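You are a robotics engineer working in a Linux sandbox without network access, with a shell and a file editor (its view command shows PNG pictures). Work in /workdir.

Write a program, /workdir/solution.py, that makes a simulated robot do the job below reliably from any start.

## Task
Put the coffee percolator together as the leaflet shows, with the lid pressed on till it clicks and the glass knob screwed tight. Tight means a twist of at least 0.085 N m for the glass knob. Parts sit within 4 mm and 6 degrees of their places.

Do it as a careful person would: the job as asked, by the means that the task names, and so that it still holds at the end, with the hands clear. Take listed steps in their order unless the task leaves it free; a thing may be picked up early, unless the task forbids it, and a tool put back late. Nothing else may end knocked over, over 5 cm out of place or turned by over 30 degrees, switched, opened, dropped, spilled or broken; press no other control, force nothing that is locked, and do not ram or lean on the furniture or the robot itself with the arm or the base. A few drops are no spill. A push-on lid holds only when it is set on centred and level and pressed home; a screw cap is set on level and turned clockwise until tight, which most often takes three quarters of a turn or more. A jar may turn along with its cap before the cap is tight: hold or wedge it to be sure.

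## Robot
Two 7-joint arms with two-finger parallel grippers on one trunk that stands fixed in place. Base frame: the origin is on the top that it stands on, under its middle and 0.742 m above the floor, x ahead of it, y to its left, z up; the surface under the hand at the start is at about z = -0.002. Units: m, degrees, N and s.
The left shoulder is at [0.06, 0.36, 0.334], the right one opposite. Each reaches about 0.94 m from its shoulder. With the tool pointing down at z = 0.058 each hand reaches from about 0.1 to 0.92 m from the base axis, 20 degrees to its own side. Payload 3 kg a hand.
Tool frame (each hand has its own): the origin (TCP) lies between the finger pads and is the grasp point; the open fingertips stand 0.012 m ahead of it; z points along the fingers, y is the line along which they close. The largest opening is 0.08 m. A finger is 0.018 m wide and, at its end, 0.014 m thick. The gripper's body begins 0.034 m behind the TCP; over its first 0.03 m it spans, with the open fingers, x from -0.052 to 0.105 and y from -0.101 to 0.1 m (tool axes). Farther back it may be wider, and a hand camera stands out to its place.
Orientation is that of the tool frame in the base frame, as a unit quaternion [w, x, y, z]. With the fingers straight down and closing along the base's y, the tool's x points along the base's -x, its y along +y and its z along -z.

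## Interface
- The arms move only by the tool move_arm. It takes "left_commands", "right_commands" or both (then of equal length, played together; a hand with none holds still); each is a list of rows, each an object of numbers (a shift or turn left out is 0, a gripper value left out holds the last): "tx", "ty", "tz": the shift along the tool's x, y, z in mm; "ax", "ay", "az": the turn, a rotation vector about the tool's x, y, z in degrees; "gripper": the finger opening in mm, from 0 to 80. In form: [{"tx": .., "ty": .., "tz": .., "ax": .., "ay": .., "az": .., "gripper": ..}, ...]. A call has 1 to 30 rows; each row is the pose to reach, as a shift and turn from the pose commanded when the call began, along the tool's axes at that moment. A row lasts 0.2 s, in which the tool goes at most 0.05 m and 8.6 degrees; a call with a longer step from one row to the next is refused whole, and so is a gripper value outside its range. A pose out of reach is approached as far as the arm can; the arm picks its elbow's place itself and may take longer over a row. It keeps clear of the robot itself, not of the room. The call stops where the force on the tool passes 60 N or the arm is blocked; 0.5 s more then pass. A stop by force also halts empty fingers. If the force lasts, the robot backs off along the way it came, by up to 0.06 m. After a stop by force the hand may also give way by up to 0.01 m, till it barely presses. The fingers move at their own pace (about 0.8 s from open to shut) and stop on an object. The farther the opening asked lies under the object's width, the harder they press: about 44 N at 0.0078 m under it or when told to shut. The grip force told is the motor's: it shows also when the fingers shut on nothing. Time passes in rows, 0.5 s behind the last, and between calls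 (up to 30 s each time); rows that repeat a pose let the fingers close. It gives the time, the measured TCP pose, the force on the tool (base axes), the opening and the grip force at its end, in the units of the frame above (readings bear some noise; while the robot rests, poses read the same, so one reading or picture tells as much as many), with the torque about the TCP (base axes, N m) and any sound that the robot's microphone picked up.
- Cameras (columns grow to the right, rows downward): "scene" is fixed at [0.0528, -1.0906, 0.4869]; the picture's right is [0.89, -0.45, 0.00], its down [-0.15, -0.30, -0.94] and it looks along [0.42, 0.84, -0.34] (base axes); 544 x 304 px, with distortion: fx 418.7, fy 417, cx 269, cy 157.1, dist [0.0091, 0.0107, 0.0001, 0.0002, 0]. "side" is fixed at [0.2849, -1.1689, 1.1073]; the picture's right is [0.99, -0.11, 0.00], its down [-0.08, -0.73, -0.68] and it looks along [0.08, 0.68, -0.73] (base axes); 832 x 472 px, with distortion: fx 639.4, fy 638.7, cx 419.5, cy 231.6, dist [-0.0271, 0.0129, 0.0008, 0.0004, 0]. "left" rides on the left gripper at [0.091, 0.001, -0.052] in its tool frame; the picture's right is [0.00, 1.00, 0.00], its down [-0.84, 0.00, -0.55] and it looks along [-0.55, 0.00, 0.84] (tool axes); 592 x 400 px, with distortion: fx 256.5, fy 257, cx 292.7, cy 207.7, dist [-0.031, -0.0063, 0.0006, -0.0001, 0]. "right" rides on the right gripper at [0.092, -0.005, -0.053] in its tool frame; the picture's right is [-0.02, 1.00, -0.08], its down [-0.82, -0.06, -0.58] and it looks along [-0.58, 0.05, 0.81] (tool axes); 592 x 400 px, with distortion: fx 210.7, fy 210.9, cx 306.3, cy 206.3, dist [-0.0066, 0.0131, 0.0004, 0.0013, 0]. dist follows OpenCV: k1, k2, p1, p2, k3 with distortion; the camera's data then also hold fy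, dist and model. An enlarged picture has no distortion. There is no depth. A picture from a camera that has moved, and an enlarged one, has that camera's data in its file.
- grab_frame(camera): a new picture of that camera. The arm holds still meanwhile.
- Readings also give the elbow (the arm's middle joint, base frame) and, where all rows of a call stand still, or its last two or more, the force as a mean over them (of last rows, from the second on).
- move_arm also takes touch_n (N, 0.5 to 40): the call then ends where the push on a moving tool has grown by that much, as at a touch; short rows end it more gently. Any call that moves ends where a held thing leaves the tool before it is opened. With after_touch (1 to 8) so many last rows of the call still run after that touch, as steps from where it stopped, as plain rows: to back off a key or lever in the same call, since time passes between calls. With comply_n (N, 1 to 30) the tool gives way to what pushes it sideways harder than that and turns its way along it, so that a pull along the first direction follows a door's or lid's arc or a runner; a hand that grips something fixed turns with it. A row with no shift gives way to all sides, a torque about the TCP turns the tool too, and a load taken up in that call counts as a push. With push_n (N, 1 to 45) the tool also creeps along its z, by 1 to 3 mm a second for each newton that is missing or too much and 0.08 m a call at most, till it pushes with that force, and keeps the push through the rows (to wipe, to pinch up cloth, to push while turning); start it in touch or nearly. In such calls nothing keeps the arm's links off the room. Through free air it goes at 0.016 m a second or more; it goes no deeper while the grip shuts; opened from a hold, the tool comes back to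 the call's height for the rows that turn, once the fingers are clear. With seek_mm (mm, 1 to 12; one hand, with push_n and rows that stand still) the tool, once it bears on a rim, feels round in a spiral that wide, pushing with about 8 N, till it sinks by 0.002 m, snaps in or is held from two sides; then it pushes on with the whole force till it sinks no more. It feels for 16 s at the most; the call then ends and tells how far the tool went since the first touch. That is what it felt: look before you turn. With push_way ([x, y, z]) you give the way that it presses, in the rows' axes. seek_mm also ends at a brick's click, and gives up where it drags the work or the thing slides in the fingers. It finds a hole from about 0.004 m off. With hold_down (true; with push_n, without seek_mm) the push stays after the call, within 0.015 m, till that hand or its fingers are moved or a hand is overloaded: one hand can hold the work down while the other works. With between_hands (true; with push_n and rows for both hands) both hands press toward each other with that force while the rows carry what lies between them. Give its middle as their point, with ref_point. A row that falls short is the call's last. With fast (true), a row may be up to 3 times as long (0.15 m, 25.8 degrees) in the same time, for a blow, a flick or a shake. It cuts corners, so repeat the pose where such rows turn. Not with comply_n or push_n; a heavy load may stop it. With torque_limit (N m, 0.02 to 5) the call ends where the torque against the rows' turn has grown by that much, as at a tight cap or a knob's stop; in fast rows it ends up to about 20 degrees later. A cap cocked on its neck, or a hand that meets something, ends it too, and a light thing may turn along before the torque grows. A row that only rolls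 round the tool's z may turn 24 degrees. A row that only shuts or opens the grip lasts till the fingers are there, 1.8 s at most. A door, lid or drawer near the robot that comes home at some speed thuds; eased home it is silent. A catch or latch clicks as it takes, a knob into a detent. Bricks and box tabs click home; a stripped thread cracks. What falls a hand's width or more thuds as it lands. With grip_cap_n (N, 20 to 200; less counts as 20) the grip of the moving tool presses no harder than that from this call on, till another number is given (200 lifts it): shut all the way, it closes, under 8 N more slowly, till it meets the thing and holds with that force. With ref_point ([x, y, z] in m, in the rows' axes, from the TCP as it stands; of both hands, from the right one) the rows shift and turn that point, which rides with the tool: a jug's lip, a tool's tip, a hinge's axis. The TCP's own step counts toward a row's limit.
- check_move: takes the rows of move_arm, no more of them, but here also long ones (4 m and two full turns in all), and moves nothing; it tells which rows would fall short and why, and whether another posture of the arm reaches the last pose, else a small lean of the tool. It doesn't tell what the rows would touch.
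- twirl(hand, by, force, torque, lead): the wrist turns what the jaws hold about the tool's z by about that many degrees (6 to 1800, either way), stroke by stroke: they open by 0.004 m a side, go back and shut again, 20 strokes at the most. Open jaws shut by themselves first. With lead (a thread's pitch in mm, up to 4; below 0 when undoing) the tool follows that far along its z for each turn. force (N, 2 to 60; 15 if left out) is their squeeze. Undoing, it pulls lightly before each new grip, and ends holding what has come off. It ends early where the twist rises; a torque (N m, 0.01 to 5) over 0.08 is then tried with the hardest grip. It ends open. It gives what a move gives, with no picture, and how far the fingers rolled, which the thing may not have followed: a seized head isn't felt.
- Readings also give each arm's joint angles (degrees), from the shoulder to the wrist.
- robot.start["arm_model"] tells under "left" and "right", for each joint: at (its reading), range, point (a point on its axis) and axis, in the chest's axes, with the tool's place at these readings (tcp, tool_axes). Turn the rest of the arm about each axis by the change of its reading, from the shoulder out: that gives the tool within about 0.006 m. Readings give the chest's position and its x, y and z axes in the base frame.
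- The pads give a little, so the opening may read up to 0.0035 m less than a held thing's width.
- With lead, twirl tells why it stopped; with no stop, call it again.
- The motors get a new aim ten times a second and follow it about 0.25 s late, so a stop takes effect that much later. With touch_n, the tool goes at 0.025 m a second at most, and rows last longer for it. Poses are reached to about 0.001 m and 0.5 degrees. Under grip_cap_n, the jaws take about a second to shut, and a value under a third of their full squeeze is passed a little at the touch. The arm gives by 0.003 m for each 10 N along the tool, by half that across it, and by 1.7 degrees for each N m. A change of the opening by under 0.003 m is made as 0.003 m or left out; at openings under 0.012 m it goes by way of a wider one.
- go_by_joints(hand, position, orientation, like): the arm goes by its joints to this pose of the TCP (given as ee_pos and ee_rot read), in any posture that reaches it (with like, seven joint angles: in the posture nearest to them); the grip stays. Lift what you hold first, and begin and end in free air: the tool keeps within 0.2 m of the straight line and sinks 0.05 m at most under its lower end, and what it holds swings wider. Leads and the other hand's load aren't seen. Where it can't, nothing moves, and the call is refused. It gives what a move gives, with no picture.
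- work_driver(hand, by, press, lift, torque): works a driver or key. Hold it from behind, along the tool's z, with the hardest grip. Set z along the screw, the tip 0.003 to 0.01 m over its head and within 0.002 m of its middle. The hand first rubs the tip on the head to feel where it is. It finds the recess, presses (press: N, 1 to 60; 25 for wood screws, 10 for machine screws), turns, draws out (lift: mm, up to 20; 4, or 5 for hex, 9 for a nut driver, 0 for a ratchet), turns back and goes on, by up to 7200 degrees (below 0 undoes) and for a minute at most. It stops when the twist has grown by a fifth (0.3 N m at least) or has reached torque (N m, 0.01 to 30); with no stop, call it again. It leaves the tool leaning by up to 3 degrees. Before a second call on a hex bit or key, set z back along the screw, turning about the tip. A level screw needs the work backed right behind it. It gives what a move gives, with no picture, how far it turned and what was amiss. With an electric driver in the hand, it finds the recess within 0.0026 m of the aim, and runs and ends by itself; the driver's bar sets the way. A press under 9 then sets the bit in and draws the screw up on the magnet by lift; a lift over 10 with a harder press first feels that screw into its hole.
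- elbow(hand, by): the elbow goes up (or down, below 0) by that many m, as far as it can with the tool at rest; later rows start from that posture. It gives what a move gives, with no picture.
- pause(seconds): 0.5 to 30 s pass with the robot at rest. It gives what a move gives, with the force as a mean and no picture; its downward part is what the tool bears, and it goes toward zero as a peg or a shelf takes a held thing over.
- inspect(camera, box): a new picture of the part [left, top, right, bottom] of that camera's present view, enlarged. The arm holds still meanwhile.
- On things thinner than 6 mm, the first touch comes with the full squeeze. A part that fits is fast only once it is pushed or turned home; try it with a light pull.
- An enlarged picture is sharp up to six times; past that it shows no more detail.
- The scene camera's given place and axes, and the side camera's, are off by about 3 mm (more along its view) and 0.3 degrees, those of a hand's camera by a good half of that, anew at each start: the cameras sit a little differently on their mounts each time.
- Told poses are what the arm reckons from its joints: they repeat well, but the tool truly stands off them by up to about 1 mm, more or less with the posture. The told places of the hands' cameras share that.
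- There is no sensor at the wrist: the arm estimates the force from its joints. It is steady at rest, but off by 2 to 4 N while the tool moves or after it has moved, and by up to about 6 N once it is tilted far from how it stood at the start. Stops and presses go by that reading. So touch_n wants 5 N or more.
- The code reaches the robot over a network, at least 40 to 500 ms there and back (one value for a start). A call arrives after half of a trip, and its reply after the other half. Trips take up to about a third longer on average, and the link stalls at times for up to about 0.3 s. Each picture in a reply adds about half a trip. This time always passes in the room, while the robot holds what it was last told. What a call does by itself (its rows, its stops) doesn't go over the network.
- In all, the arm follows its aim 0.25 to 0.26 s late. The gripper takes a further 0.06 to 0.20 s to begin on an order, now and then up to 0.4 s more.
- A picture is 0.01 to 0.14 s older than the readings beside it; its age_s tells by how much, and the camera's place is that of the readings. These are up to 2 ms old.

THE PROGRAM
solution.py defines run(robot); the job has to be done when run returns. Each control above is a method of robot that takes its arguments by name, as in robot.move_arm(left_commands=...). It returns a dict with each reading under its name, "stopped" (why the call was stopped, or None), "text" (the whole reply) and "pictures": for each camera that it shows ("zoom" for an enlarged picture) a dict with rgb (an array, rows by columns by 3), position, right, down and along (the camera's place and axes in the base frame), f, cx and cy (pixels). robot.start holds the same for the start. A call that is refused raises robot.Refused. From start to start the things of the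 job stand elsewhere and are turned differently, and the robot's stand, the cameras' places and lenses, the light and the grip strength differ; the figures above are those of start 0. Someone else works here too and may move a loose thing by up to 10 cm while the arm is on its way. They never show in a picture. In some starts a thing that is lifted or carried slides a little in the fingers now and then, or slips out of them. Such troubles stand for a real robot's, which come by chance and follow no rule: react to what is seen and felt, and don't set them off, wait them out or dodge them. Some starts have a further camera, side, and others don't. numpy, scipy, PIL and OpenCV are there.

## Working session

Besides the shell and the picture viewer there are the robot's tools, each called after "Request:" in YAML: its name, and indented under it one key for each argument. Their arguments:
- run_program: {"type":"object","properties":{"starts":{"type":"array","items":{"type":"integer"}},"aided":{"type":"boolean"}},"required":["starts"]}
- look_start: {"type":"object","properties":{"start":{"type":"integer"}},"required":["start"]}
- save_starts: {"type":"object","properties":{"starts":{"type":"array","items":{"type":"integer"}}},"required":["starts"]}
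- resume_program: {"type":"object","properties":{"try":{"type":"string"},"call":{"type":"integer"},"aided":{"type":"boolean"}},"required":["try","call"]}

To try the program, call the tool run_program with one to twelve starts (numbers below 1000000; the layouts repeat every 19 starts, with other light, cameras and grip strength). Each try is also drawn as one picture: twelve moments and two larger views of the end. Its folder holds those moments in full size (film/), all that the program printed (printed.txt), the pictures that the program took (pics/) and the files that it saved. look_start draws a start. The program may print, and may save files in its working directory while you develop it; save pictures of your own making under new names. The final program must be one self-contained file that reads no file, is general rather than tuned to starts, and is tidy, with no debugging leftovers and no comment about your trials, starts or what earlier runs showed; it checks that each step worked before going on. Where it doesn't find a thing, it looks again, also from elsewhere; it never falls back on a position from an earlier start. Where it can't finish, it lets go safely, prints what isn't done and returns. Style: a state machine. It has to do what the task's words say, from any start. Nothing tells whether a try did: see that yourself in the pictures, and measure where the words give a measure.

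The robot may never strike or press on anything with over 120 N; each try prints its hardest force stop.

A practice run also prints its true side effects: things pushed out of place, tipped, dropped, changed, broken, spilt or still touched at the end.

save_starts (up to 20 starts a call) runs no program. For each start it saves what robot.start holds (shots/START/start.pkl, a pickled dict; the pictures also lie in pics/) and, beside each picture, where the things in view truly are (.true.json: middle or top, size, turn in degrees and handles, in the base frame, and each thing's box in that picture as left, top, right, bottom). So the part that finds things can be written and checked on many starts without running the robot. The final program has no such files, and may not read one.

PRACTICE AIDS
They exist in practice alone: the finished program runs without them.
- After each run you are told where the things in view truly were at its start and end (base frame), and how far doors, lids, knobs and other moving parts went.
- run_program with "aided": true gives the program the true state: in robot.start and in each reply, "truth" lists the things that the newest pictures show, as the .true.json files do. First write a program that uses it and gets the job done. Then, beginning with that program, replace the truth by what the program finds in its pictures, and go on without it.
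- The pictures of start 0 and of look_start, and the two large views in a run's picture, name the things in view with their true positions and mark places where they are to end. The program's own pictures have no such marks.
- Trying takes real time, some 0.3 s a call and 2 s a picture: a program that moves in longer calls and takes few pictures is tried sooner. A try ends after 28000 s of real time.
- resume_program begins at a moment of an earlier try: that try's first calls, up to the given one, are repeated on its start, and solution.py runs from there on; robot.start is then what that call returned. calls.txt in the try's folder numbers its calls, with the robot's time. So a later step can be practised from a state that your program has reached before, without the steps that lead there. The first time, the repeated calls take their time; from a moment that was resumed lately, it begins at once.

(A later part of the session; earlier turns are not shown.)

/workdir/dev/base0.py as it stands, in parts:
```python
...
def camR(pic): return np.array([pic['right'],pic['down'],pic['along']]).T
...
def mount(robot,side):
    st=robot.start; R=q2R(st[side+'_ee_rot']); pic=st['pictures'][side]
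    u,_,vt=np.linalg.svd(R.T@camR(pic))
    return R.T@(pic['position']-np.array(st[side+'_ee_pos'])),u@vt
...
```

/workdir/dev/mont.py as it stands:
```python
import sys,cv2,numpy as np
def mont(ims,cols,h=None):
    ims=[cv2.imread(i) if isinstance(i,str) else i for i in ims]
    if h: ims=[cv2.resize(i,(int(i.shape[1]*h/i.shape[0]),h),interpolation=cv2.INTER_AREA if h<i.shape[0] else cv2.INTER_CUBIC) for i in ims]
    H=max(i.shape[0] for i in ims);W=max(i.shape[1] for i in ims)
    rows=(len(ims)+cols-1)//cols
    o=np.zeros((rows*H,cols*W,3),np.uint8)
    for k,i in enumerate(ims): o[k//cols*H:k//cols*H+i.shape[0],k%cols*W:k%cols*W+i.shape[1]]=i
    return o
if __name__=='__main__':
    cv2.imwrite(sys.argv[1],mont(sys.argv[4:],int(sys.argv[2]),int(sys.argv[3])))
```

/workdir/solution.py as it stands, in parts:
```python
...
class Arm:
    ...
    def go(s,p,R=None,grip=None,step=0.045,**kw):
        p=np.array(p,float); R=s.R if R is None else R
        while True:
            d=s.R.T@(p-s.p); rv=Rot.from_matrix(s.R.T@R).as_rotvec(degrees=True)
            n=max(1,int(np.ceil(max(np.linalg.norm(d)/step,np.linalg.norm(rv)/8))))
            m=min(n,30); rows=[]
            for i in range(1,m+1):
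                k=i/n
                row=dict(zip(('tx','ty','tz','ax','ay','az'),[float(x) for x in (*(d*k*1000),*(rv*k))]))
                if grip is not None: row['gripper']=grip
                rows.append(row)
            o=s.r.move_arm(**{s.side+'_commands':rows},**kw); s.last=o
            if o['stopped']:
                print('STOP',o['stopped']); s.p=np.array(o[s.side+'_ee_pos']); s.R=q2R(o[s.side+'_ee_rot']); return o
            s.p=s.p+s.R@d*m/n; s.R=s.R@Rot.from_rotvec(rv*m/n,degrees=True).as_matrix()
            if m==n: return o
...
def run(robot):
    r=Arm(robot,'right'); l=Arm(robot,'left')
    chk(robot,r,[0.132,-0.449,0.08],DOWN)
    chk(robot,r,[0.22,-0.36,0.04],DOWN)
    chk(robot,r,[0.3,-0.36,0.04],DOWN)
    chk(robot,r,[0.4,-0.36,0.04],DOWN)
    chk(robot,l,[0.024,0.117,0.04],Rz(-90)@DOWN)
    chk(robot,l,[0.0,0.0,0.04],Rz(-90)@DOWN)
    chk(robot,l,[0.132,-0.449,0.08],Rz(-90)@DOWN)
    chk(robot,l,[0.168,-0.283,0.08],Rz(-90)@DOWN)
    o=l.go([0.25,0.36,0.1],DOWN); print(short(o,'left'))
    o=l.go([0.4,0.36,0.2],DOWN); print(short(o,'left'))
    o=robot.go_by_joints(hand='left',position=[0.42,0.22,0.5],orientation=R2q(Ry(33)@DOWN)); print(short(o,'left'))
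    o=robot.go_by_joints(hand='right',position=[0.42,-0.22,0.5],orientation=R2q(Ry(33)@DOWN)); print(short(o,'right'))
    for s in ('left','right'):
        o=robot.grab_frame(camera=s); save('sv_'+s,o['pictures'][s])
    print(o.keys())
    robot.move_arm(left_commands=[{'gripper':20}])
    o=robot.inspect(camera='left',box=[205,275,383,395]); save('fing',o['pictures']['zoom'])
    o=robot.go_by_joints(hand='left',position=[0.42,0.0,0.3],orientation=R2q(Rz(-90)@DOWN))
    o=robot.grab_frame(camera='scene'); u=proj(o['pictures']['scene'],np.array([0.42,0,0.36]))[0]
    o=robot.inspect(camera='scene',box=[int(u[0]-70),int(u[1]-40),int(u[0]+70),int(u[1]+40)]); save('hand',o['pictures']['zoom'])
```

```bash
cd /workdir; d=$(ls -d runs/* | tail -1); head -c 6000 $d/printed.txt; python3 dev/mont.py pics/a.png 2 0 $d/{sv_left,sv_right,fing,hand}.png
```

```text
CHK [0.132, -0.449, 0.08] right hand would fall short: row 1 (row 1: the arm would meet the robot's body; short by 0.234 m and 0.0 degrees; no clear posture reaches the last pose from here) ['stopped', 'right hand would fall short', 'pictures']
CHK [0.22, -0.36, 0.04] right hand would fall short: row 1 (row 1: joint 4 at its end (1 is at the shoulder); short by 0.136 m and 0.0 degrees; no clear posture reaches the last pose from here) ['stopped', 'right hand would fall short', 'pictures']
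CHK [0.3, -0.36, 0.04] every row is in reach ['stopped', 'every row is in reach', 'pictures']
CHK [0.4, -0.36, 0.04] every row is in reach ['stopped', 'every row is in reach', 'pictures']
CHK [0.024, 0.117, 0.04] left hand would fall short: row 1 (row 1: joint 4 at its end (1 is at the shoulder); short by 0.212 m and 28.0 degrees; another posture of the arm reaches the last pose) ['stopped', 'left hand would fall short', 'pictures']
CHK [0.0, 0.0, 0.04] left hand would fall short: row 1 (row 1: the arm would meet the robot's body; short by 0.124 m and 15.0 degrees; no clear posture reaches the last pose from here) ['stopped', 'left hand would fall short', 'pictures']
CHK [0.132, -0.449, 0.08] left hand would fall short: row 1 (row 1: the arm would meet the other arm; short by 0.171 m and 18.0 degrees; no clear posture reaches the last pose from here) ['stopped', 'left hand would fall short', 'pictures']
CHK [0.168, -0.283, 0.08] left hand would fall short: row 1 (row 1: the arm would meet the robot's body; short by 0.063 m and 8.0 degrees; no clear posture reaches the last pose from here) ['stopped', 'left hand would fall short', 'pictures']
left_ee_pos: [0.3243, 0.3359, 0.1394]
left_ee_rot: [0.001, 0.0, 1.0, 0.0]
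left_ft_force: [0.5, 0.2, 0.4]
left_opening: 0.08
left_joint angles: [-47.4, -59.4, 76.5, 173.8, 73.2, 60.9, -40.6]
left_elbow: [-0.058, 0.1129, 0.5113]
left hand out of reach, approached as far as the arm can: row 9 (row 9: the arm would meet the robot's body; short by 0.005 m and 0.0 degrees)
left joints allow a turn about the tool's z of: [160.0, -20.0]
left_ee_pos: [0.4746, 0.3364, 0.2397]
left_ee_rot: [-0.002, 0.0, 1.0, 0.0]
left_ft_force: [0.8, 0.8, 0.9]
left_opening: 0.08
left_joint angles: [-73.3, -53.6, 73.3, 145.4, 55.5, 69.1, -37.6]
left_elbow: [0.0672, 0.107, 0.5409]
left joints allow a turn about the tool's z of: [200.0, -170.0]
left_ee_pos: [0.4195, 0.2201, 0.5]
left_ee_rot: [-0.283, -0.001, 0.959, -0.001]
left_ft_force: [0.1, 1.6, 1.6]
left_opening: 0.08
left_joint angles: [-24.1, -12.0, 35.2, 102.6, 13.4, 119.5, 11.9]
left_elbow: [0.0798, 0.3171, 0.657]
right_ee_pos: [0.4198, -0.2198, 0.5004]
right_ee_rot: [-0.281, -0.001, 0.96, -0.001]
right_ft_force: [-1.4, -0.7, -0.9]
right_opening: 0.08
right_joint angles: [15.3, -9.6, 0.5, 102.8, 9.5, 118.2, 17.7]
right_elbow: [0.0879, -0.3521, 0.659]
dict_keys(['stopped', 'text', 'taken', 'truth', 'pictures'])
```

View /workdir/pics/a.png

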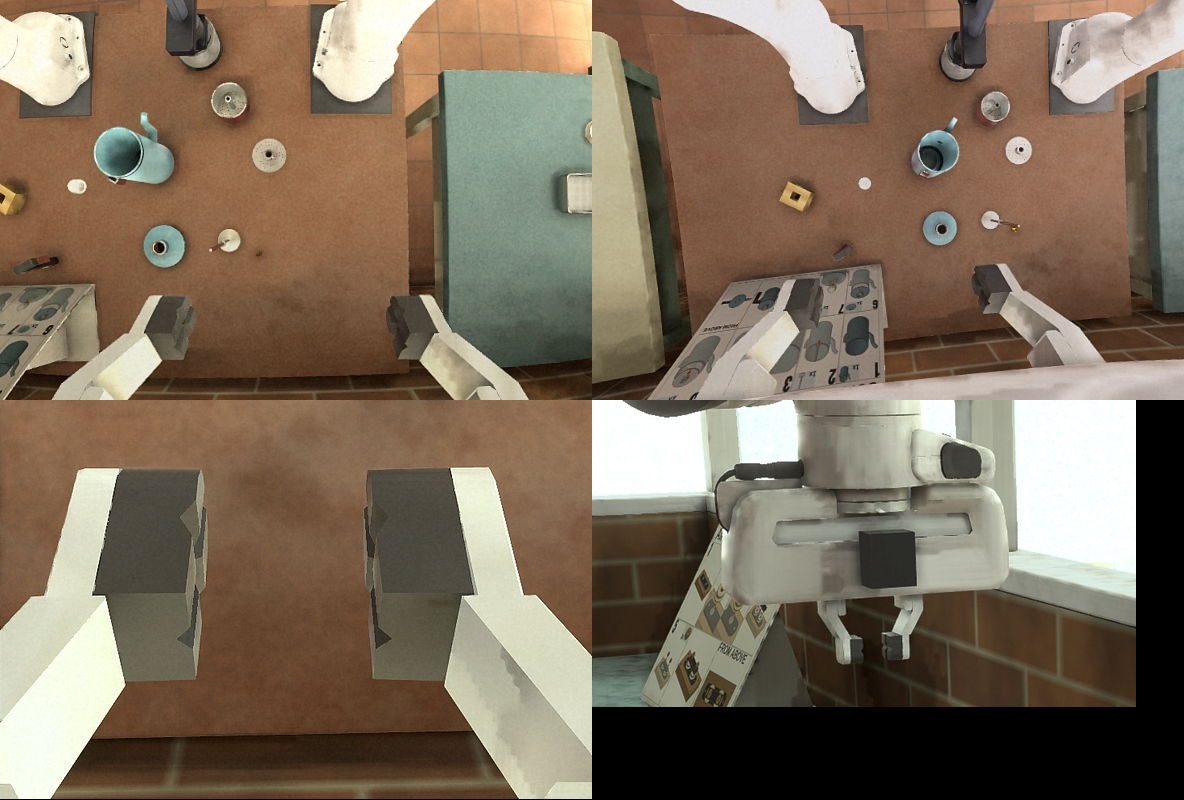

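```bash
cd /workdir; cat > dev/t1.py <<'E'
import sys; sys.path.insert(0,'dev')
from base0 import *
np.set_printoptions(precision=3,suppress=True,linewidth=200)
class R: pass
for s in range(20):
    r=R(); r.start=pickle.load(open(f'shots/{s}/start.pkl','rb'))
    out=[]
    for side in ('left','right'):
        p,M=mount(r,side); pic=r.start['pictures'][side]
        out+= [p,M[:,2],pic['rgb'].shape[:2],pic['f']]
    print(s,*out,r.start['chest position'][2])
E
python3 dev/t1.py; python3 - <<'E'
import cv2,sys
sys.path.insert(0,'/workdir/dev')
from mont import mont
a=cv2.imread('/workdir/shots/5/pics/000_side.png')[0:240,160:460]
b=cv2.imread('/workdir/shots/7/pics/000_side.png')[80:320,532:832]
c=cv2.imread('/workdir/shots/4/pics/000_side.png')[60:300,420:720]
cv2.imwrite('/workdir/pics/a.png',mont([a,b,c],3,480))
E
```

```text
0 [ 0.091  0.    -0.052] [-0.55  -0.001  0.835] (400, 592) 256.5 [ 0.092 -0.005 -0.052] [-0.578  0.051  0.814] (400, 592) 210.7 0.334
1 [ 0.087  0.002 -0.048] [-0.561 -0.051  0.826] (400, 592) 205.9 [ 0.082  0.005 -0.048] [-0.506 -0.029  0.862] (400, 592) 251.8 0.3339
2 [ 0.086 -0.003 -0.054] [-0.539  0.029  0.842] (400, 592) 235.5 [ 0.088  0.    -0.051] [-0.566  0.035  0.823] (400, 592) 227.4 0.334
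3 [ 0.092 -0.001 -0.054] [-0.528  0.052  0.848] (400, 592) 229.9 [ 0.086  0.003 -0.053] [-0.597  0.047  0.801] (400, 592) 232.7 0.3341
4 [ 0.091 -0.    -0.053] [-0.63   0.011  0.776] (400, 592) 238.2 [ 0.09   0.003 -0.053] [-0.535 -0.014  0.845] (400, 592) 237.2 0.3341
5 [ 0.085 -0.004 -0.051] [-0.544 -0.004  0.839] (400, 592) 222.7 [ 0.084  0.005 -0.048] [-0.548  0.015  0.836] (400, 592) 221.2 0.334
6 [ 0.085  0.001 -0.049] [-0.59  -0.069  0.805] (400, 592) 245.4 [ 0.093 -0.004 -0.05 ] [-0.555 -0.058  0.83 ] (400, 592) 226.8 0.334
7 [ 0.089  0.002 -0.05 ] [-0.579  0.054  0.813] (400, 592) 221.0 [ 0.087 -0.002 -0.051] [-0.577  0.026  0.816] (400, 592) 238.7 0.334
8 [ 0.085 -0.002 -0.051] [-0.506  0.016  0.862] (400, 592) 261.2 [ 0.092  0.    -0.053] [-0.606  0.064  0.793] (400, 592) 218.2 0.3342
9 [ 0.087 -0.003 -0.053] [-0.565  0.035  0.824] (400, 592) 222.4 [ 0.09  -0.003 -0.053] [-0.512  0.037  0.858] (400, 592) 219.2 0.334
10 [ 0.091  0.005 -0.052] [-0.573 -0.018  0.819] (400, 592) 248.6 [ 0.089  0.006 -0.051] [-0.575 -0.01   0.818] (400, 592) 261.8 0.334
11 [ 0.089 -0.004 -0.048] [-0.62   0.058  0.782] (400, 592) 245.7 [ 0.083 -0.003 -0.05 ] [-0.534  0.001  0.846] (400, 592) 204.5 0.334
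12 [ 0.088  0.005 -0.048] [-0.526  0.004  0.85 ] (400, 592) 230.4 [ 0.089  0.006 -0.051] [-0.518 -0.055  0.854] (400, 592) 221.1 0.334
13 [ 0.083 -0.    -0.048] [-0.598  0.027  0.801] (400, 592) 252.2 [ 0.085  0.004 -0.05 ] [-0.507 -0.02   0.862] (400, 592) 244.1 0.334
14 [ 0.083  0.001 -0.05 ] [-0.525 -0.055  0.849] (400, 592) 281.8 [ 0.088  0.003 -0.05 ] [-0.555 -0.009  0.832] (400, 592) 241.7 0.3342
15 [ 0.091  0.005 -0.051] [-0.589  0.037  0.807] (400, 592) 208.6 [ 0.085 -0.004 -0.048] [-0.617  0.041  0.786] (400, 592) 258.1 0.3339
16 [ 0.086 -0.003 -0.05 ] [-0.509 -0.055  0.859] (400, 592) 208.8 [ 0.087  0.003 -0.052] [-0.531  0.02   0.847] (400, 592) 192.4 0.3341
17 [ 0.083  0.002 -0.05 ] [-0.632  0.001  0.775] (400, 592) 215.2 [ 0.088 -0.005 -0.049] [-0.564 -0.053  0.824] (400, 592) 261.5 0.3341
18 [ 0.085 -0.005 -0.047] [-0.535 -0.002  0.845] (400, 592) 208.8 [ 0.088  0.006 -0.049] [-0.53  -0.048  0.847] (400, 592) 242.4 0.334
19 [ 0.091 -0.003 -0.05 ] [-0.612  0.069  0.788] (400, 592) 228.6 [ 0.09   0.004 -0.051] [-0.574  0.063  0.817] (400, 592) 213.4 0.3338
```

View /workdir/pics/a.png

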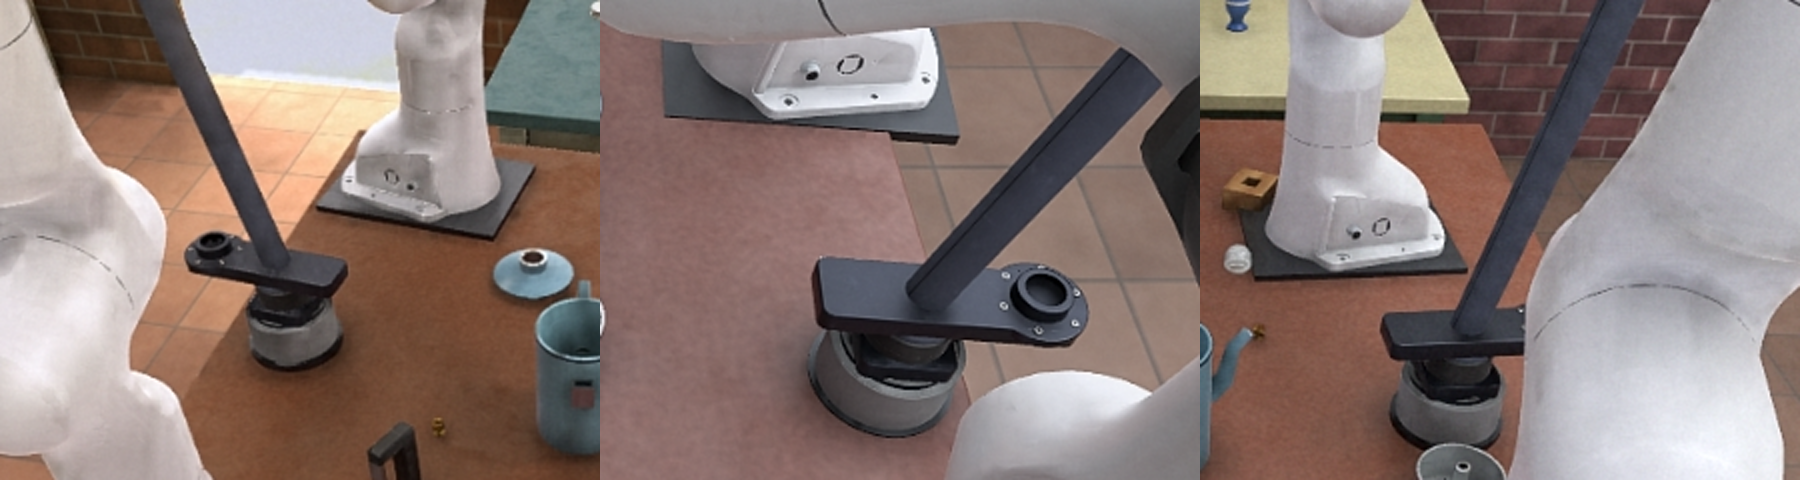

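```bash
cd /workdir; cat > dev/t1.py <<'E'
import sys; sys.path.insert(0,'dev')
from base0 import *
np.set_printoptions(precision=4,suppress=True,linewidth=200)
def ray(p,u): return camR(p)@np.array([(u[0]-p['cx'])/p['f'],(u[1]-p['cy'])/p.get('fy',p['f']),1])
def hit(p,u,ax,v):
    d=ray(p,u); return p['position']+d*(v-p['position'][ax])/d[ax]
p=pickle.load(open('shots/5/start.pkl','rb'))['pictures']['side']
for u in [(345,265),(272,265),(168,0),(188,250),(295,345),(342,345)]: print(hit(p,(u[0]/2+160,u[1]/2),1,0))
p=pickle.load(open('shots/1/start.pkl','rb'))['pictures']['side']
for u in [(445,20),(420,95),(452,3)]: print(hit(p,(u[0]*472/330,u[1]*472/330),1,0))
p=pickle.load(open('runs/004_start0/sv_left.pkl','rb'))
print('plates',[hit(p,u,2,0) for u in [(20,116),(91,116),(310,114),(392,114),(310,4)]])
# leaflet, start 0
p=pickle.load(open('shots/0/start.pkl','rb'))['pictures']['side']; q=pickle.load(open('shots/0/start.pkl','rb'))['pictures']['scene']
print('leaflet',[hit(p,u,2,-0.002) for u in [(494,256),(551,426),(645,412)]],[hit(p,u,2,0.259) for u in [(578,166),(663,337)]])
E
python3 dev/t1.py
mkdir -p src; cat > src/10_kin.py <<'E'
# ---------------------------------------------------------------- geometry

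DOWN = np.diag([-1.0, 1.0, -1.0])      # fingers down, closing along the base's y
UP = np.array([0.0, 0.0, 1.0])


def turn(axis, degrees):
    return Rotation.from_euler(axis, degrees, degrees=True).as_matrix()


def unit(v):
    v = np.asarray(v, float)
    return v / np.maximum(np.linalg.norm(v, axis=-1, keepdims=True), 1e-12)


def norm(v):
    return float(np.linalg.norm(v))


def wrap(degrees):
    return (degrees + 180.0) % 360.0 - 180.0


def bearing(v):
    return float(np.degrees(np.arctan2(v[1], v[0])))


def angle_between(a, b):
    return float(np.degrees(np.arccos(np.clip(unit(a) @ unit(b), -1, 1))))


def swing(a, b):
    """The shortest rotation that takes direction a to direction b."""
    axis = np.cross(unit(a), unit(b))
    if norm(axis) < 1e-9:
        axis = np.cross(a, [0.3, 0.9, 0.1])
    return Rotation.from_rotvec(unit(axis) * angle_between(a, b), degrees=True).as_matrix()


def pose(R=None, p=(0, 0, 0)):
    T = np.eye(4)
    T[:3, 3] = p
    if R is not None:
        T[:3, :3] = R
    return T


def inverse(T):
    return pose(T[:3, :3].T, -T[:3, :3].T @ T[:3, 3])


def apply(T, points):
    return np.asarray(points, float) @ T[:3, :3].T + T[:3, 3]


def shifted(T, by):
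    return pose(T[:3, :3], T[:3, 3] + by)


def tool_axes(heading, pitch=0.0):
    """Tool orientation; with a positive pitch the fingers point toward the heading."""
    return turn('z', heading) @ turn('y', -pitch) @ DOWN


def grid(*axes):
    return np.stack(np.meshgrid(*axes, indexing='ij'), -1).reshape(-1, len(axes)).astype(float)


# ---------------------------------------------------------------- arm kinematics
# The left arm is the mirror image of the right one, so one chain serves both.

SHOULDER = np.array([0.06, -0.36, 0.334])
UPPER_ARM, FOREARM, ELBOW_OFFSET, WRIST_OFFSET, TOOL_LENGTH = 0.316, 0.384, 0.0825, 0.088, 0.207
CHAIN = [(0, 0, 0), (0, 0, -90), (0, UPPER_ARM, 90), (ELBOW_OFFSET, 0, 90),
         (-ELBOW_OFFSET, FOREARM, -90), (0, 0, 90), (WRIST_OFFSET, 0, 90)]
JOINT_SIGN = np.array([1, 1, 1, -1, 1, -1, 1])
JOINT_ZERO = np.array([0, 0, 0, 0, 0, 180, 180])
MIRROR = np.diag([1.0, -1.0, 1.0, 1.0])

# Balls (frame, x, y, z, radius) that cover the links; frame 7 is the tool.
LINK_BALLS = np.array(
    [(1, 0, -0.12, 0, 0.06), (1, 0, -0.17, 0, 0.06), (2, 0, 0, -0.09, 0.06),
     (3, 0, 0, 0.055, 0.058), (3, 0, 0, -0.055, 0.058), (3, 0, 0, 0, 0.058),
     (3, -0.08, 0.06, 0, 0.058), (3, -0.08, 0.11, 0, 0.06), (4, 0, 0, -0.22, 0.06),
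     (4, 0, 0.04, -0.17, 0.05), (4, 0, 0.075, -0.12, 0.035), (4, 0, 0.085, -0.07, 0.035),
     (4, 0, 0.07, 0, 0.06), (5, 0, 0, 0, 0.052), (5, 0.045, 0, 0, 0.05),
     (5, 0.085, -0.01, 0, 0.05), (5, 0.085, 0.04, 0, 0.052), (6, 0, 0, 0.07, 0.047)]
    + [(7, 0, y, -0.118, 0.026) for y in (-0.07, -0.04, 0.04, 0.07)]
    + [(7, 0, y, -0.088, 0.028) for y in np.linspace(-0.078, 0.078, 6)]
    + [(7, 0, y, -0.053, 0.021) for y in np.linspace(-0.085, 0.085, 9)]
    + [(7, 0.088, 0, -0.056, 0.024), (7, 0.055, 0, -0.08, 0.018), (7, -0.036, 0, -0.058, 0.023)])
FIRST_WRIST_BALL, FIRST_HAND_BALL = 9, 17


def balls_along(a, b, radius, count):
    return np.column_stack([np.linspace(a, b, count), np.full(count, radius)])


BODY_BALLS = np.vstack(
    [balls_along((0.06, y, 0.05), (0.06, y, 0.33), 0.062, 9) for y in (-0.36, 0.36)]
    + [balls_along((0.06, y, 0.02), (-0.03, y, 0.02), 0.085, 3) for y in (-0.36, 0.36)]
    + [balls_along((0, 0, 0.02), (0, 0, 0.06), 0.058, 2),
       balls_along((0.04, 0, 0.11), (-0.08, 0, 0.11), 0.042, 5),
       balls_along((-0.01, 0, 0.13), (-0.2, 0, 0.83), 0.03, 20),
       balls_along((-0.18, 0, 0.9), (-0.1, 0, 0.92), 0.09, 2)])


def link_step(i, theta):
    """Transforms of link i for an array of joint angles in radians."""
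    a, d, alpha = CHAIN[i]
    ca, sa = np.cos(np.radians(alpha)), np.sin(np.radians(alpha))
    c, s = np.cos(theta), np.sin(theta)
    T = np.zeros((len(theta), 4, 4))
    T[:, 0, 0], T[:, 0, 1], T[:, 0, 3] = c, -s, a
    T[:, 1, 0], T[:, 1, 1], T[:, 1, 2], T[:, 1, 3] = s * ca, c * ca, -sa, -d * sa
    T[:, 2, 0], T[:, 2, 1], T[:, 2, 2], T[:, 2, 3] = s * sa, c * sa, ca, d * ca
    T[:, 3, 3] = 1
    return T


class Chain:
    """Forward and inverse kinematics of one arm, for many postures at once."""

    def __init__(self, side, ranges):
        self.flip = MIRROR if side == 'left' else np.eye(4)
        self.low, self.high = np.array(ranges, float).T
        self.shoulder = apply(self.flip, SHOULDER)

    def frames(self, joints):
        theta = np.radians(np.atleast_2d(joints) * JOINT_SIGN + JOINT_ZERO)
        T, frames = pose(p=SHOULDER), []
        for i in range(7):
            T = T @ link_step(i, theta[:, i])
            frames.append(T)
        frames.append(T @ pose(p=(0, 0, TOOL_LENGTH)))
        return self.flip @ np.stack(frames, 1) @ self.flip

    def tool(self, joints):
        return self.frames(joints)[0, 7]

    def balls(self, frames):
        """Centres of the link balls; the links themselves are not mirrored."""
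        local = LINK_BALLS[:, 1:4].copy()
        index = LINK_BALLS[:, 0].astype(int)
        local[np.isin(index, (1, 3, 5)), 1] *= self.flip[1, 1]
        F = frames[:, index]
        return np.einsum('nbij,bj->nbi', F[..., :3, :3], local) + F[..., :3, 3]

    def margin(self, joints):
        """How many degrees the nearest joint is from its end."""
        return np.minimum(joints - self.low, self.high - joints).min(-1)

    def postures(self, T, last=None):
        """All postures that reach a tool pose, for given angles of the last joint."""
        if last is None:
            last = np.arange(self.low[6] + 2, self.high[6], 4.0)
        goal = pose(p=-SHOULDER) @ self.flip @ T @ self.flip @ pose(p=(0, 0, -TOOL_LENGTH))
        t7 = np.radians(np.tile(last, 4) + JOINT_ZERO[6])
        wrist_branch = np.repeat([1, 1, -1, -1], len(last))
        shoulder_branch = np.repeat([1, -1, 1, -1], len(last))
        F6 = goal @ np.linalg.inv(link_step(6, t7))
        s6 = -np.einsum('nji,nj->ni', F6[:, :3, :3], F6[:, :3, 3])
        upper, fore = np.hypot(UPPER_ARM, ELBOW_OFFSET), np.hypot(FOREARM, ELBOW_OFFSET)
        bend = np.arctan2(ELBOW_OFFSET, UPPER_ARM) + np.arctan2(ELBOW_OFFSET, FOREARM)
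        with np.errstate(invalid='ignore'):
            t4 = -bend - np.arccos(((s6 ** 2).sum(1) - upper ** 2 - fore ** 2) / (2 * upper * fore))
            across = ELBOW_OFFSET * (1 - np.cos(t4)) - UPPER_ARM * np.sin(t4)
            along = ELBOW_OFFSET * np.sin(t4) - UPPER_ARM * np.cos(t4) - FOREARM
            t6 = np.arctan2(s6[:, 0], s6[:, 1]) + wrist_branch * np.arccos(along / np.hypot(s6[:, 0], s6[:, 1]))
        t5 = np.arctan2(s6[:, 2] * across, (s6[:, 0] * np.cos(t6) - s6[:, 1] * np.sin(t6)) * across)
        lower = (link_step(3, t4) @ link_step(4, t5) @ link_step(5, t6))[:, :3, :3]
        R = F6[:, :3, :3] @ lower.transpose(0, 2, 1)
        t2 = shoulder_branch * np.arccos(np.clip(R[:, 2, 2], -1, 1))
        t1 = np.arctan2(shoulder_branch * R[:, 1, 2], shoulder_branch * R[:, 0, 2])
        t3 = np.arctan2(shoulder_branch * R[:, 2, 1], -shoulder_branch * R[:, 2, 0])
        joints = (np.degrees(np.stack([t1, t2, t3, t4, t5, t6, t7], 1)) - JOINT_ZERO) * JOINT_SIGN
        joints = joints[np.isfinite(joints).all(1)]
        middle = (self.low + self.high) / 2
        joints = middle + wrap(joints - middle)
        return joints[self.margin(joints) > 0]
E
cat > src/00_head.py <<'E'
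"""Puts the coffee percolator together."""
import cv2
import numpy as np
from scipy import ndimage
from scipy.optimize import least_squares
from scipy.spatial import cKDTree
from scipy.spatial.transform import Rotation

E
cat > dev/t2.py <<'E'
exec(open('src/00_head.py').read()+open('src/10_kin.py').read())
import pickle,time
np.set_printoptions(precision=4,suppress=True,linewidth=200)
for s in (0,1,8):
  st=pickle.load(open(f'shots/{s}/start.pkl','rb'))
  for side in ('left','right'):
    m=st['arm_model'][side]; c=Chain(side,m['range']); q=np.array(m['at'])
    T=c.tool(q); print(T[:3,3]-st[side+'_ee_pos'],np.abs(T[:3,:3]-DOWN).max(),c.frames(q)[0,3,:3,3]-st[side+'_elbow'])
    print(np.abs(c.postures(T,np.array([q[6]]))-q).max(1))
t=time.time(); print(len(c.postures(T)),time.time()-t)
for side in ('left','right'):
    c=Chain(side,m['range']); print((c.balls(c.frames([0,0,0,90,0,90,0]))[0,[0,3,6,10,12,16,-3]]-c.shoulder).tolist().__repr__()[:0],(c.balls(c.frames([0,0,0,90,0,90,0]))[0,[0,3,6,10,12,16,-3]]-c.shoulder).ravel())
E
python3 dev/t2.py
```

```text
[0.086  0.     0.1274]
[-0.0062  0.      0.1086]
[-0.0484  0.      0.3959]
[-0.1124 -0.      0.1076]
[-0.0013  0.     -0.0061]
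[0.0627 0.     0.0091]
[-0.1585  0.      0.8248]
[-0.1127  0.      0.5018]
[-0.1723  0.      0.8892]
plates [array([ 0.162 , -0.4106,  0.    ]), array([ 0.1627, -0.2463,  0.    ]), array([0.1603, 0.2594, 0.    ]), array([0.1611, 0.4482, 0.    ]), array([-0.0912,  0.2601,  0.    ])]
leaflet [array([ 0.5611, -0.2426, -0.002 ]), array([ 0.5865, -0.6615, -0.002 ]), array([ 0.7686, -0.654 , -0.002 ])] [array([ 0.7083, -0.246 ,  0.259 ]), array([ 0.7275, -0.6553,  0.259 ])]
[-0.     -0.0003  0.0001] 0.0012079582846977262 [0.0004 0.0003 0.0003]
[0.]
[-0.0002 -0.0004 -0.0002] 0.00026732024224028044 [ 0.0004 -0.      0.0004]
[0.]
[ 0.0001 -0.0002  0.0001] 0.00019826322062316918 [-0.0005  0.0002  0.0003]
[0.]
[ 0.0002 -0.0002  0.    ] 0.0007190821556566258 [0.0005 0.     0.    ]
[0.]
[-0.0001 -0.0003 -0.0001] 0.0005325175800543769 [ 0.0004  0.0002 -0.0003]
[0.]
[-0.0004 -0.0001  0.0001] 0.00045906667899086744 [-0.0004 -0.0001 -0.0003]
[0.]
48 0.00045871734619140625
 [0.     0.     0.12   0.0825 0.055  0.316  0.1425 0.     0.396  0.3465 0.075  0.3985 0.4665 0.07   0.3985 0.5515 0.     0.4385 0.4665 0.     0.2475]
 [ 0.      0.      0.12    0.0825 -0.055   0.316   0.1425  0.      0.396   0.3465  0.075   0.3985  0.4665  0.07    0.3985  0.5515  0.      0.4385  0.4665  0.      0.2475]
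```

```bash
cd /workdir; python3 - <<'E'
s=open('src/10_kin.py').read()
s=s.replace("""    [(1, 0, -0.12, 0, 0.06), (1, 0, -0.17, 0, 0.06), (2, 0, 0, -0.09, 0.06),
""","""    [(1, 0, 0, 0.07, 0.06), (1, 0, 0, -0.07, 0.06),
     (1, 0, -0.12, 0, 0.06), (1, 0, -0.17, 0, 0.06), (2, 0, 0, -0.09, 0.06),
""").replace("FIRST_WRIST_BALL, FIRST_HAND_BALL = 9, 17","UPPER_BALLS, WRIST_BALLS = slice(0, 5), slice(13, None)")
a=s.index("BODY_BALLS = "); b=s.index("def link_step")
s=s[:a]+'''PEDESTAL_BALLS = np.vstack([balls_along((0.06, -0.36, 0.05), (0.06, -0.36, 0.33), 0.062, 9),
                            balls_along((0.05, -0.36, 0.02), (-0.03, -0.36, 0.02), 0.085, 3)])
TRUNK_BALLS = np.vstack([balls_along((0, 0, 0.02), (0, 0, 0.05), 0.066, 2),
                         balls_along((0.06, 0, 0.105), (-0.08, 0, 0.105), 0.045, 5),
                         balls_along((-0.01, 0, 0.13), (-0.16, 0, 0.83), 0.035, 20),
                         balls_along((-0.18, 0, 0.9), (-0.12, 0, 0.92), 0.1, 2)])


'''+s[b:]
s=s.replace("""        self.shoulder = apply(self.flip, SHOULDER)
""","""        self.shoulder = apply(self.flip, SHOULDER)
        self.pedestal = PEDESTAL_BALLS @ self.flip
""")
open('src/10_kin.py','w').write(s)
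E
cat > src/40_motion.py <<'E'
# ---------------------------------------------------------------- room and motion

class Trouble(Exception):
    """A step did not work out; the state machine decides what to do about it."""


def gaps(centres, radii, balls):
    """Smallest gap between each posture's balls (n, b, 3) and a set of fixed balls."""
    if not len(balls):
        return np.full(len(centres), 1.0)
    square = (centres ** 2).sum(-1)[..., None] + (balls[:, :3] ** 2).sum(-1) - 2 * centres @ balls[:, :3].T
    return ((np.sqrt(np.maximum(square, 0)) - balls[:, 3]).min(2) - radii).min(1)


class Room:
    """What the arms must keep clear of."""

    def __init__(self):
        self.table = -0.005
        self.unseen_height = 0.3       # all below counts as filled until the table has been seen
        self.wall = 0.78
        self.leaflet = None            # (pose of the middle of its front foot, width)
        self.things = {}               # name: balls

    def gap_to_fixtures(self, points):
        gap = self.wall - points[..., 0]
        if self.leaflet is not None:
            foot, width = self.leaflet
            x, y, z = np.moveaxis(apply(inverse(foot), points), -1, 0)
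            lean = np.radians(LEAFLET_LEAN)
            profile = np.maximum(z * np.sin(lean) - x * np.cos(lean), z - LEAFLET_HEIGHT * width)
            side = np.abs(y) - width / 2
            gap = np.minimum(gap, np.where((profile > 0) & (side > 0), np.hypot(profile, side),
                                           np.maximum(profile, side)))
        return gap


class Hand:
    """One arm with its gripper and camera."""

    REST = np.array([-35.0, -35, 0, 110, 0, 105, -35])

    def __init__(self, robot, side, room):
        self.robot, self.side, self.room = robot, side, room
        self.other = None
        start, model = robot.start, robot.start['arm_model'][side]
        self.chain = Chain(side, model['range'])
        self.load = np.zeros((0, 4))   # balls of what it holds, in the tool frame
        self.read(start)
        self.lens = start['pictures'][side]
        axes = np.array(start['chest axes']).T @ np.array(model['tool_axes']).T
        tool = pose(Rotation.from_matrix(axes).as_matrix(), self.T[:3, 3])
        self.told_mount = inverse(tool) @ camera_pose(self.lens)
        self.mount = self.told_mount.copy()

    def read(self, reply):
        if self.side + '_ee_pos' not in reply:
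            return
        w, x, y, z = reply[self.side + '_ee_rot']
        self.T = pose(Rotation.from_quat([x, y, z, w]).as_matrix(), reply[self.side + '_ee_pos'])
        self.joints = np.array(reply[self.side + '_joint angles'], float)
        self.opening = reply[self.side + '_opening']
        self.force = np.array(reply[self.side + '_ft_force'], float)
        self.torque = np.array(reply[self.side + '_wrist_torque'], float)

    def call(self, control, **arguments):
        reply = getattr(self.robot, control)(**arguments)
        self.read(reply)
        self.other.read(reply)
        return reply

    def play(self, rows, **options):
        return self.call('move_arm', **{self.side + '_commands': rows}, **options)

    # -- clearance and paths

    def clearance(self, joints, opening=None, load=None, skip=()):
        """Smallest gap to the room and to the robot itself, for each posture."""
        frames = self.chain.frames(joints)
        half = (self.opening if opening is None else opening) / 2
        fingers = np.array([(0, way * (half + y), z, r) for way in (-1, 1)
                            for y, z, r in ((0.007, 0.003, 0.01), (0.016, -0.02, 0.013))])
        riding = np.vstack([fingers, self.load if load is None else load])
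        links = self.chain.balls(frames)
        tool = frames[:, 7]
        centres = np.concatenate([links, riding[:, :3] @ tool[:, :3, :3].transpose(0, 2, 1) + tool[:, None, :3, 3]], 1)
        radii = np.concatenate([LINK_BALLS[:, 4], riding[:, 3]])
        other = np.column_stack([self.other.chain.balls(self.other.chain.frames(self.other.joints))[0], LINK_BALLS[:, 4]])
        fixed = np.vstack([other, self.other.chain.pedestal, TRUNK_BALLS]
                          + [balls for name, balls in self.room.things.items() if name not in skip])
        wrist = centres[:, WRIST_BALLS]
        folded = np.linalg.norm(wrist[:, :, None] - links[:, None, UPPER_BALLS], axis=-1) - radii[UPPER_BALLS]
        height = centres[..., 2] - radii - self.room.table - self.room.unseen_height
        if 'table' in skip:
            height = height[:, :len(LINK_BALLS)]
        return np.min([gaps(centres, radii, fixed), gaps(wrist, radii[WRIST_BALLS], self.chain.pedestal),
                       (folded.min(2) - radii[WRIST_BALLS]).min(1), height.min(1),
                       (self.room.gap_to_fixtures(centres) - radii).min(1)], axis=0)

    def awkwardness(self, joints):
        """Low for postures with the elbow up and every joint well inside its range."""
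        room = np.minimum(joints - self.chain.low, self.chain.high - joints)
        stretch = np.maximum(0, 60 - joints[:, 3]) / 25
        return ((np.maximum(0, 20 - room) / 12) ** 2).sum(1) + stretch ** 2 \
            + (joints[:, 2] / 80) ** 2 + (joints[:, 4] / 120) ** 2 + (joints[:, 0] / 150) ** 2

    def best_posture(self, T, gap=0.02, near=None, **shape):
        """(cost, joints) of the best clear posture at a tool pose, or None."""
        joints = self.chain.postures(T)
        joints = joints[self.chain.margin(joints) > 2]
        cost = self.awkwardness(joints)
        if near is not None:
            cost = cost + (((joints - near) / 60) ** 2).sum(1)
        order = np.argsort(cost)
        for batch in (order[:3], order[3:40]):
            if len(batch):
                clear = self.clearance(joints[batch], **shape)
                total = np.where(clear >= gap, cost[batch] + 60 * np.maximum(0, gap + 0.025 - clear), np.inf)
                if np.isfinite(total.min()):
                    return total.min(), joints[batch[np.argmin(total)]]
        return None

    def way_is_clear(self, a, b, gap=0.03):
        """True if the straight way in joint space keeps its distance, or gains it from a tight end."""
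        count = int(np.abs(b - a).max() / 2.5) + 3
        way = np.linspace(a, b, count)
        clear = self.clearance(way)
        run = np.linspace(0, np.abs(b - a).max(), count) * 0.0005
        need = np.minimum(gap, np.minimum(clear[0] + run, clear[-1] + run[::-1]) - 0.004)
        return bool((clear >= need).all())

    def find_way(self, goal):
        """Postures that lead from here to the goal, by two random trees that grow toward each other."""
        if self.way_is_clear(self.joints, goal):
            return [goal]
        random = np.random.default_rng(0)
        trees = [[(self.joints, None)], [(goal, None)]]
        for attempt in range(500):
            grown, facing = trees[attempt % 2], trees[1 - attempt % 2]
            share = random.dirichlet([1, 1, 0.6])
            via = share @ np.array([self.joints, goal, self.REST]) + random.normal(0, min(8 + attempt / 4, 45), 7)
            via = np.clip(via, self.chain.low + 8, self.chain.high - 8)
            via[3] = max(via[3], 45)
            if self.clearance(via)[0] < 0.035:
                continue
            ends = [min(tree, key=lambda node: norm(node[0] - via)) for tree in (grown, facing)]
            if not self.way_is_clear(ends[0][0], via):
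                continue
            grown.append((via, ends[0]))
            if self.way_is_clear(via, ends[1][0]):
                halves = [[], []]
                for half, node in zip(halves, ends):
                    while node:
                        half.append(node[0])
                        node = node[1]
                way = halves[0][::-1] + [via] + halves[1]
                return self.shorten(way[::-1] if attempt % 2 else way)
        raise Trouble('no clear way for the %s arm' % self.side)

    def shorten(self, way):
        kept, at = [], 0
        while at < len(way) - 1:
            at = next((i for i in range(len(way) - 1, at + 1, -1) if self.way_is_clear(way[at], way[i])), at + 1)
            kept.append(way[at])
        return kept

    def legs(self, a, b):
        """Cuts a way in joint space into legs along which the tool goes nearly straight."""
        tool = self.chain.frames(np.linspace(a, b, 15))[:, 7, :3, 3]
        off = np.linalg.norm(tool - np.linspace(tool[0], tool[-1], 15), axis=1).max()
        if off < 0.15 and tool[:, 2].min() > min(tool[0, 2], tool[-1, 2]) - 0.035:
            return [b]
        return self.legs(a, (a + b) / 2) + self.legs((a + b) / 2, b)

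    def travel(self, goal):
        """Goes to a posture along a clear way."""
        if np.abs(goal - self.joints).max() < 0.3:
            return
        for via in self.find_way(goal):
            for joints in self.legs(self.joints, via):
                T = self.chain.tool(joints)
                x, y, z, w = Rotation.from_matrix(T[:3, :3]).as_quat()
                try:
                    reply = self.call('go_by_joints', hand=self.side, position=T[:3, 3].tolist(),
                                      orientation=[float(v) for v in (w, x, y, z)], like=joints.tolist())
                except self.robot.Refused as refusal:
                    raise Trouble('the %s arm cannot go there: %s' % (self.side, refusal))
                if reply['stopped']:
                    raise Trouble('the %s arm was stopped: %s' % (self.side, reply['stopped']))

    def rest(self):
        if np.abs(self.REST - self.joints).max() > 10:
            self.travel(self.REST)

    # -- straight moves

    def rows_to(self, goal, speed):
        step = inverse(self.T) @ goal
        shift, spin = step[:3, 3] * 1000, Rotation.from_matrix(step[:3, :3]).as_rotvec(degrees=True)
        count = int(np.clip(np.ceil(max(norm(shift) / (200 * speed), norm(spin) / 8)), 1, 30))
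        return [dict(zip(('tx', 'ty', 'tz', 'ax', 'ay', 'az'), (np.r_[shift, spin] * k / count).tolist()))
                for k in range(1, count + 1)]

    def can_move(self, goal):
        reply = self.robot.check_move(**{self.side + '_commands': self.rows_to(goal, 0.1)})
        return 'fall short' not in reply['text']

    def move(self, goal, speed=0.12, opening=None, **options):
        rows = self.rows_to(goal, speed)
        if opening is not None:
            rows[0]['gripper'] = 1000 * opening
        return self.play(rows, **options)

    def move_exactly(self, goal, speed=0.12, tolerance=0.00025, **options):
        """A move through free air, followed by small ones that take out what is left."""
        for _ in range(4):
            reply = self.move(goal, speed, **options)
            if reply['stopped']:
                raise Trouble('the %s hand was stopped: %s' % (self.side, reply['stopped']))
            if norm(goal[:3, 3] - self.T[:3, 3]) < tolerance:
                return
        if norm(goal[:3, 3] - self.T[:3, 3]) > 0.002:
            raise Trouble('the %s hand fell short of its aim' % self.side)

    def set_fingers(self, opening, **options):
        return self.play([{'gripper': float(np.clip(1000 * opening, 0, 80))}], **options)

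    # -- camera

    def view_from(self, tool):
        """The geometry of the camera's plain view with the tool at a pose."""
        return View(dict(self.lens), self, tool)

    def look_at(self, points, border=6):
        """An enlarged picture that takes in these points, as far as the camera sees them."""
        plain = self.view_from(self.T)
        pixels = plain.project(points)
        size = np.array([plain.width, plain.height], float)
        low, high = np.clip(pixels.min(0) - border, 0, size), np.clip(pixels.max(0) + border, 0, size)
        span = size * np.clip(((high - low) / size).max(), 1 / 6, 1)
        corner = np.clip((low + high - span) / 2, 0, size - span)
        box = [int(round(v)) for v in (*corner, *(corner + span))]
        picture = self.robot.inspect(camera=self.side, box=box)['pictures']['zoom']
        return View(picture, self, camera_pose(picture) @ inverse(self.told_mount))

    def viewing_pose(self, camera, target, heading):
        """The tool pose that puts the camera at a place, looking at a target."""
        along = unit(np.subtract(target, camera))
        right = unit(np.cross(turn('z', heading)[:, 0], along))
        return pose(np.column_stack([right, np.cross(along, right), along]), camera) @ inverse(self.mount)

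    def reach_any(self, poses, gap=0.03):
        """Goes to the most comfortable of several tool poses."""
        found = [self.best_posture(T, gap) for T in poses]
        found = [(cost + np.abs(joints - self.joints).max() / 90, joints) for cost, joints in filter(None, found)]
        for _, joints in sorted(found, key=lambda entry: entry[0])[:4]:
            try:
                return self.travel(joints)
            except Trouble as trouble:
                print(trouble)
        raise Trouble('the %s arm reaches none of the poses' % self.side)


E
cat > src/30_view.py <<'E'
# ---------------------------------------------------------------- pictures

LEAFLET_LEAN, LEAFLET_HEIGHT = 29.0, 0.632


def camera_pose(picture):
    axes = np.column_stack([picture['right'], picture['down'], picture['along']])
    return pose(Rotation.from_matrix(axes).as_matrix(), picture['position'])


class View:
    """A picture from a hand's camera, with its geometry."""

    def __init__(self, picture, hand, tool):
        self.rgb = picture['rgb']
        self.height, self.width = self.rgb.shape[:2]
        self.f, self.centre = picture['f'], np.array([picture['cx'], picture['cy']])
        self.tool, self.opening = tool, hand.opening
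        self.T = tool @ hand.mount

    def project(self, points):
        local = (np.asarray(points, float) - self.T[:3, 3]) @ self.T[:3, :3]
        return self.f * local[..., :2] / np.maximum(local[..., 2:], 1e-3) + self.centre


E
cat > dev/dbg.py <<'E'

# ---- development hooks (not part of the final program)
import pickle as _pk, time as _time, os as _os
np.set_printoptions(precision=4, suppress=True, linewidth=200)
_n = [0]
_log = open('log.txt', 'w')
_print = print
def print(*a):
    _print(*a); _print('>>', *a, file=_log, flush=True)
def dlog(*a):
    _print(*a, file=_log, flush=True)
_look = Hand.look_at
def _look_at(self, *a, **k):
    v = _look(self, *a, **k)
    _n[0] += 1
    v.n = _n[0]
    _pk.dump(dict(png=cv2.imencode('.png', v.rgb[:, :, ::-1])[1], f=v.f, centre=v.centre, tool=v.tool, T=v.T, opening=v.opening, side=self.side, told=self.told_mount), open('v%03d.pkl' % _n[0], 'wb'))
    dlog('   view', _n[0], self.side, 'f', v.f)
    return v
Hand.look_at = _look_at
class _Rob:
    def __init__(s, r): s.r = r; s.start = r.start; s.Refused = r.Refused; s.k = 0; s.truth = {t['name']: t for t in r.start.get('truth') or []}
    def __getattr__(s, name):
        def f(**kw):
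            s.k += 1
            side = kw.get('hand') or kw.get('camera') or ('left' if 'left_commands' in kw else 'right')
            try:
                o = getattr(s.r, name)(**kw)
            except s.Refused as e:
                dlog(s.k, name, side, 'REFUSED', e); raise
            for t in o.get('truth') or []: s.truth[t['name']] = t
            if name == 'inspect': return o
            extra = [l for l in o['text'].split('\n') if not l.startswith(('left_', 'right_', 'chest', 't:')) and 'joints allow' not in l]
            opts = {k: v for k, v in kw.items() if k not in ('hand', 'position', 'orientation', 'like', 'left_commands', 'right_commands')}
            if side + '_ee_pos' in o:
                dq = (' dq%.1f' % np.abs(np.array(o[side + '_joint angles']) - kw['like']).max()) if 'like' in kw else ''
                dlog(s.k, name[:4], side[0], 't', o['t'], o[side + '_ee_pos'], 'F', o[side + '_ft_force'], 'Mz', o[side + '_wrist_torque'][2], 'op', o[side + '_opening'], o[side + '_gripper_force'], 'q', [int(x) for x in o[side + '_joint angles']], dq, opts or '', extra or '')
            else:
                dlog(s.k, name, side, extra)
            return o
        return f
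E
cat > build.sh <<'E'
#!/bin/bash
# build.sh [dev main]: concatenates the sources
cd /workdir
if [ -n "$1" ]; then cat src/*.py dev/dbg.py "$@" > solution.py; else cat src/*.py > solution.py; fi
python3 -m py_compile solution.py && wc -l solution.py
E
chmod +x build.sh; printf '\n\n' >> src/10_kin.py
cat > dev/m_survey.py <<'E'
def setup(robot):
    room = Room(); L = Hand(robot, 'left', room); R = Hand(robot, 'right', room); L.other = R; R.other = L
    for h in (L, R):
        if h.T[2, 3] < 0.37: h.move(shifted(h.T, [0, 0, 0.38 - h.T[2, 3]]))
    return room, L, R
def run(robot):
    robot = _Rob(robot)
    room, L, R = setup(robot)
    t0=_time.time()
    for h, way in ((L, 1), (R, -1)):
        h.other.rest()
        for x, y in ((0.43, 0.12), (0.40, 0.52)):
            c = np.array([x, y * way, 0.6])
            h.reach_any([h.viewing_pose(c, c * [1, 1, 0], 0)])
            h.look_at(grid([-0.03, 0.68], [c[1] - 0.45, c[1] + 0.45], [0]), 0)
            for x0 in (-0.04, 0.30):
                for y0 in (-0.5, -0.06):
                    h.look_at(grid([x0, x0 + 0.39], [c[1] + y0, c[1] + y0 + 0.56], [0]), 0)
    print(_time.time()-t0)
E
./build.sh dev/m_survey.py
```

```text
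539 solution.py
```

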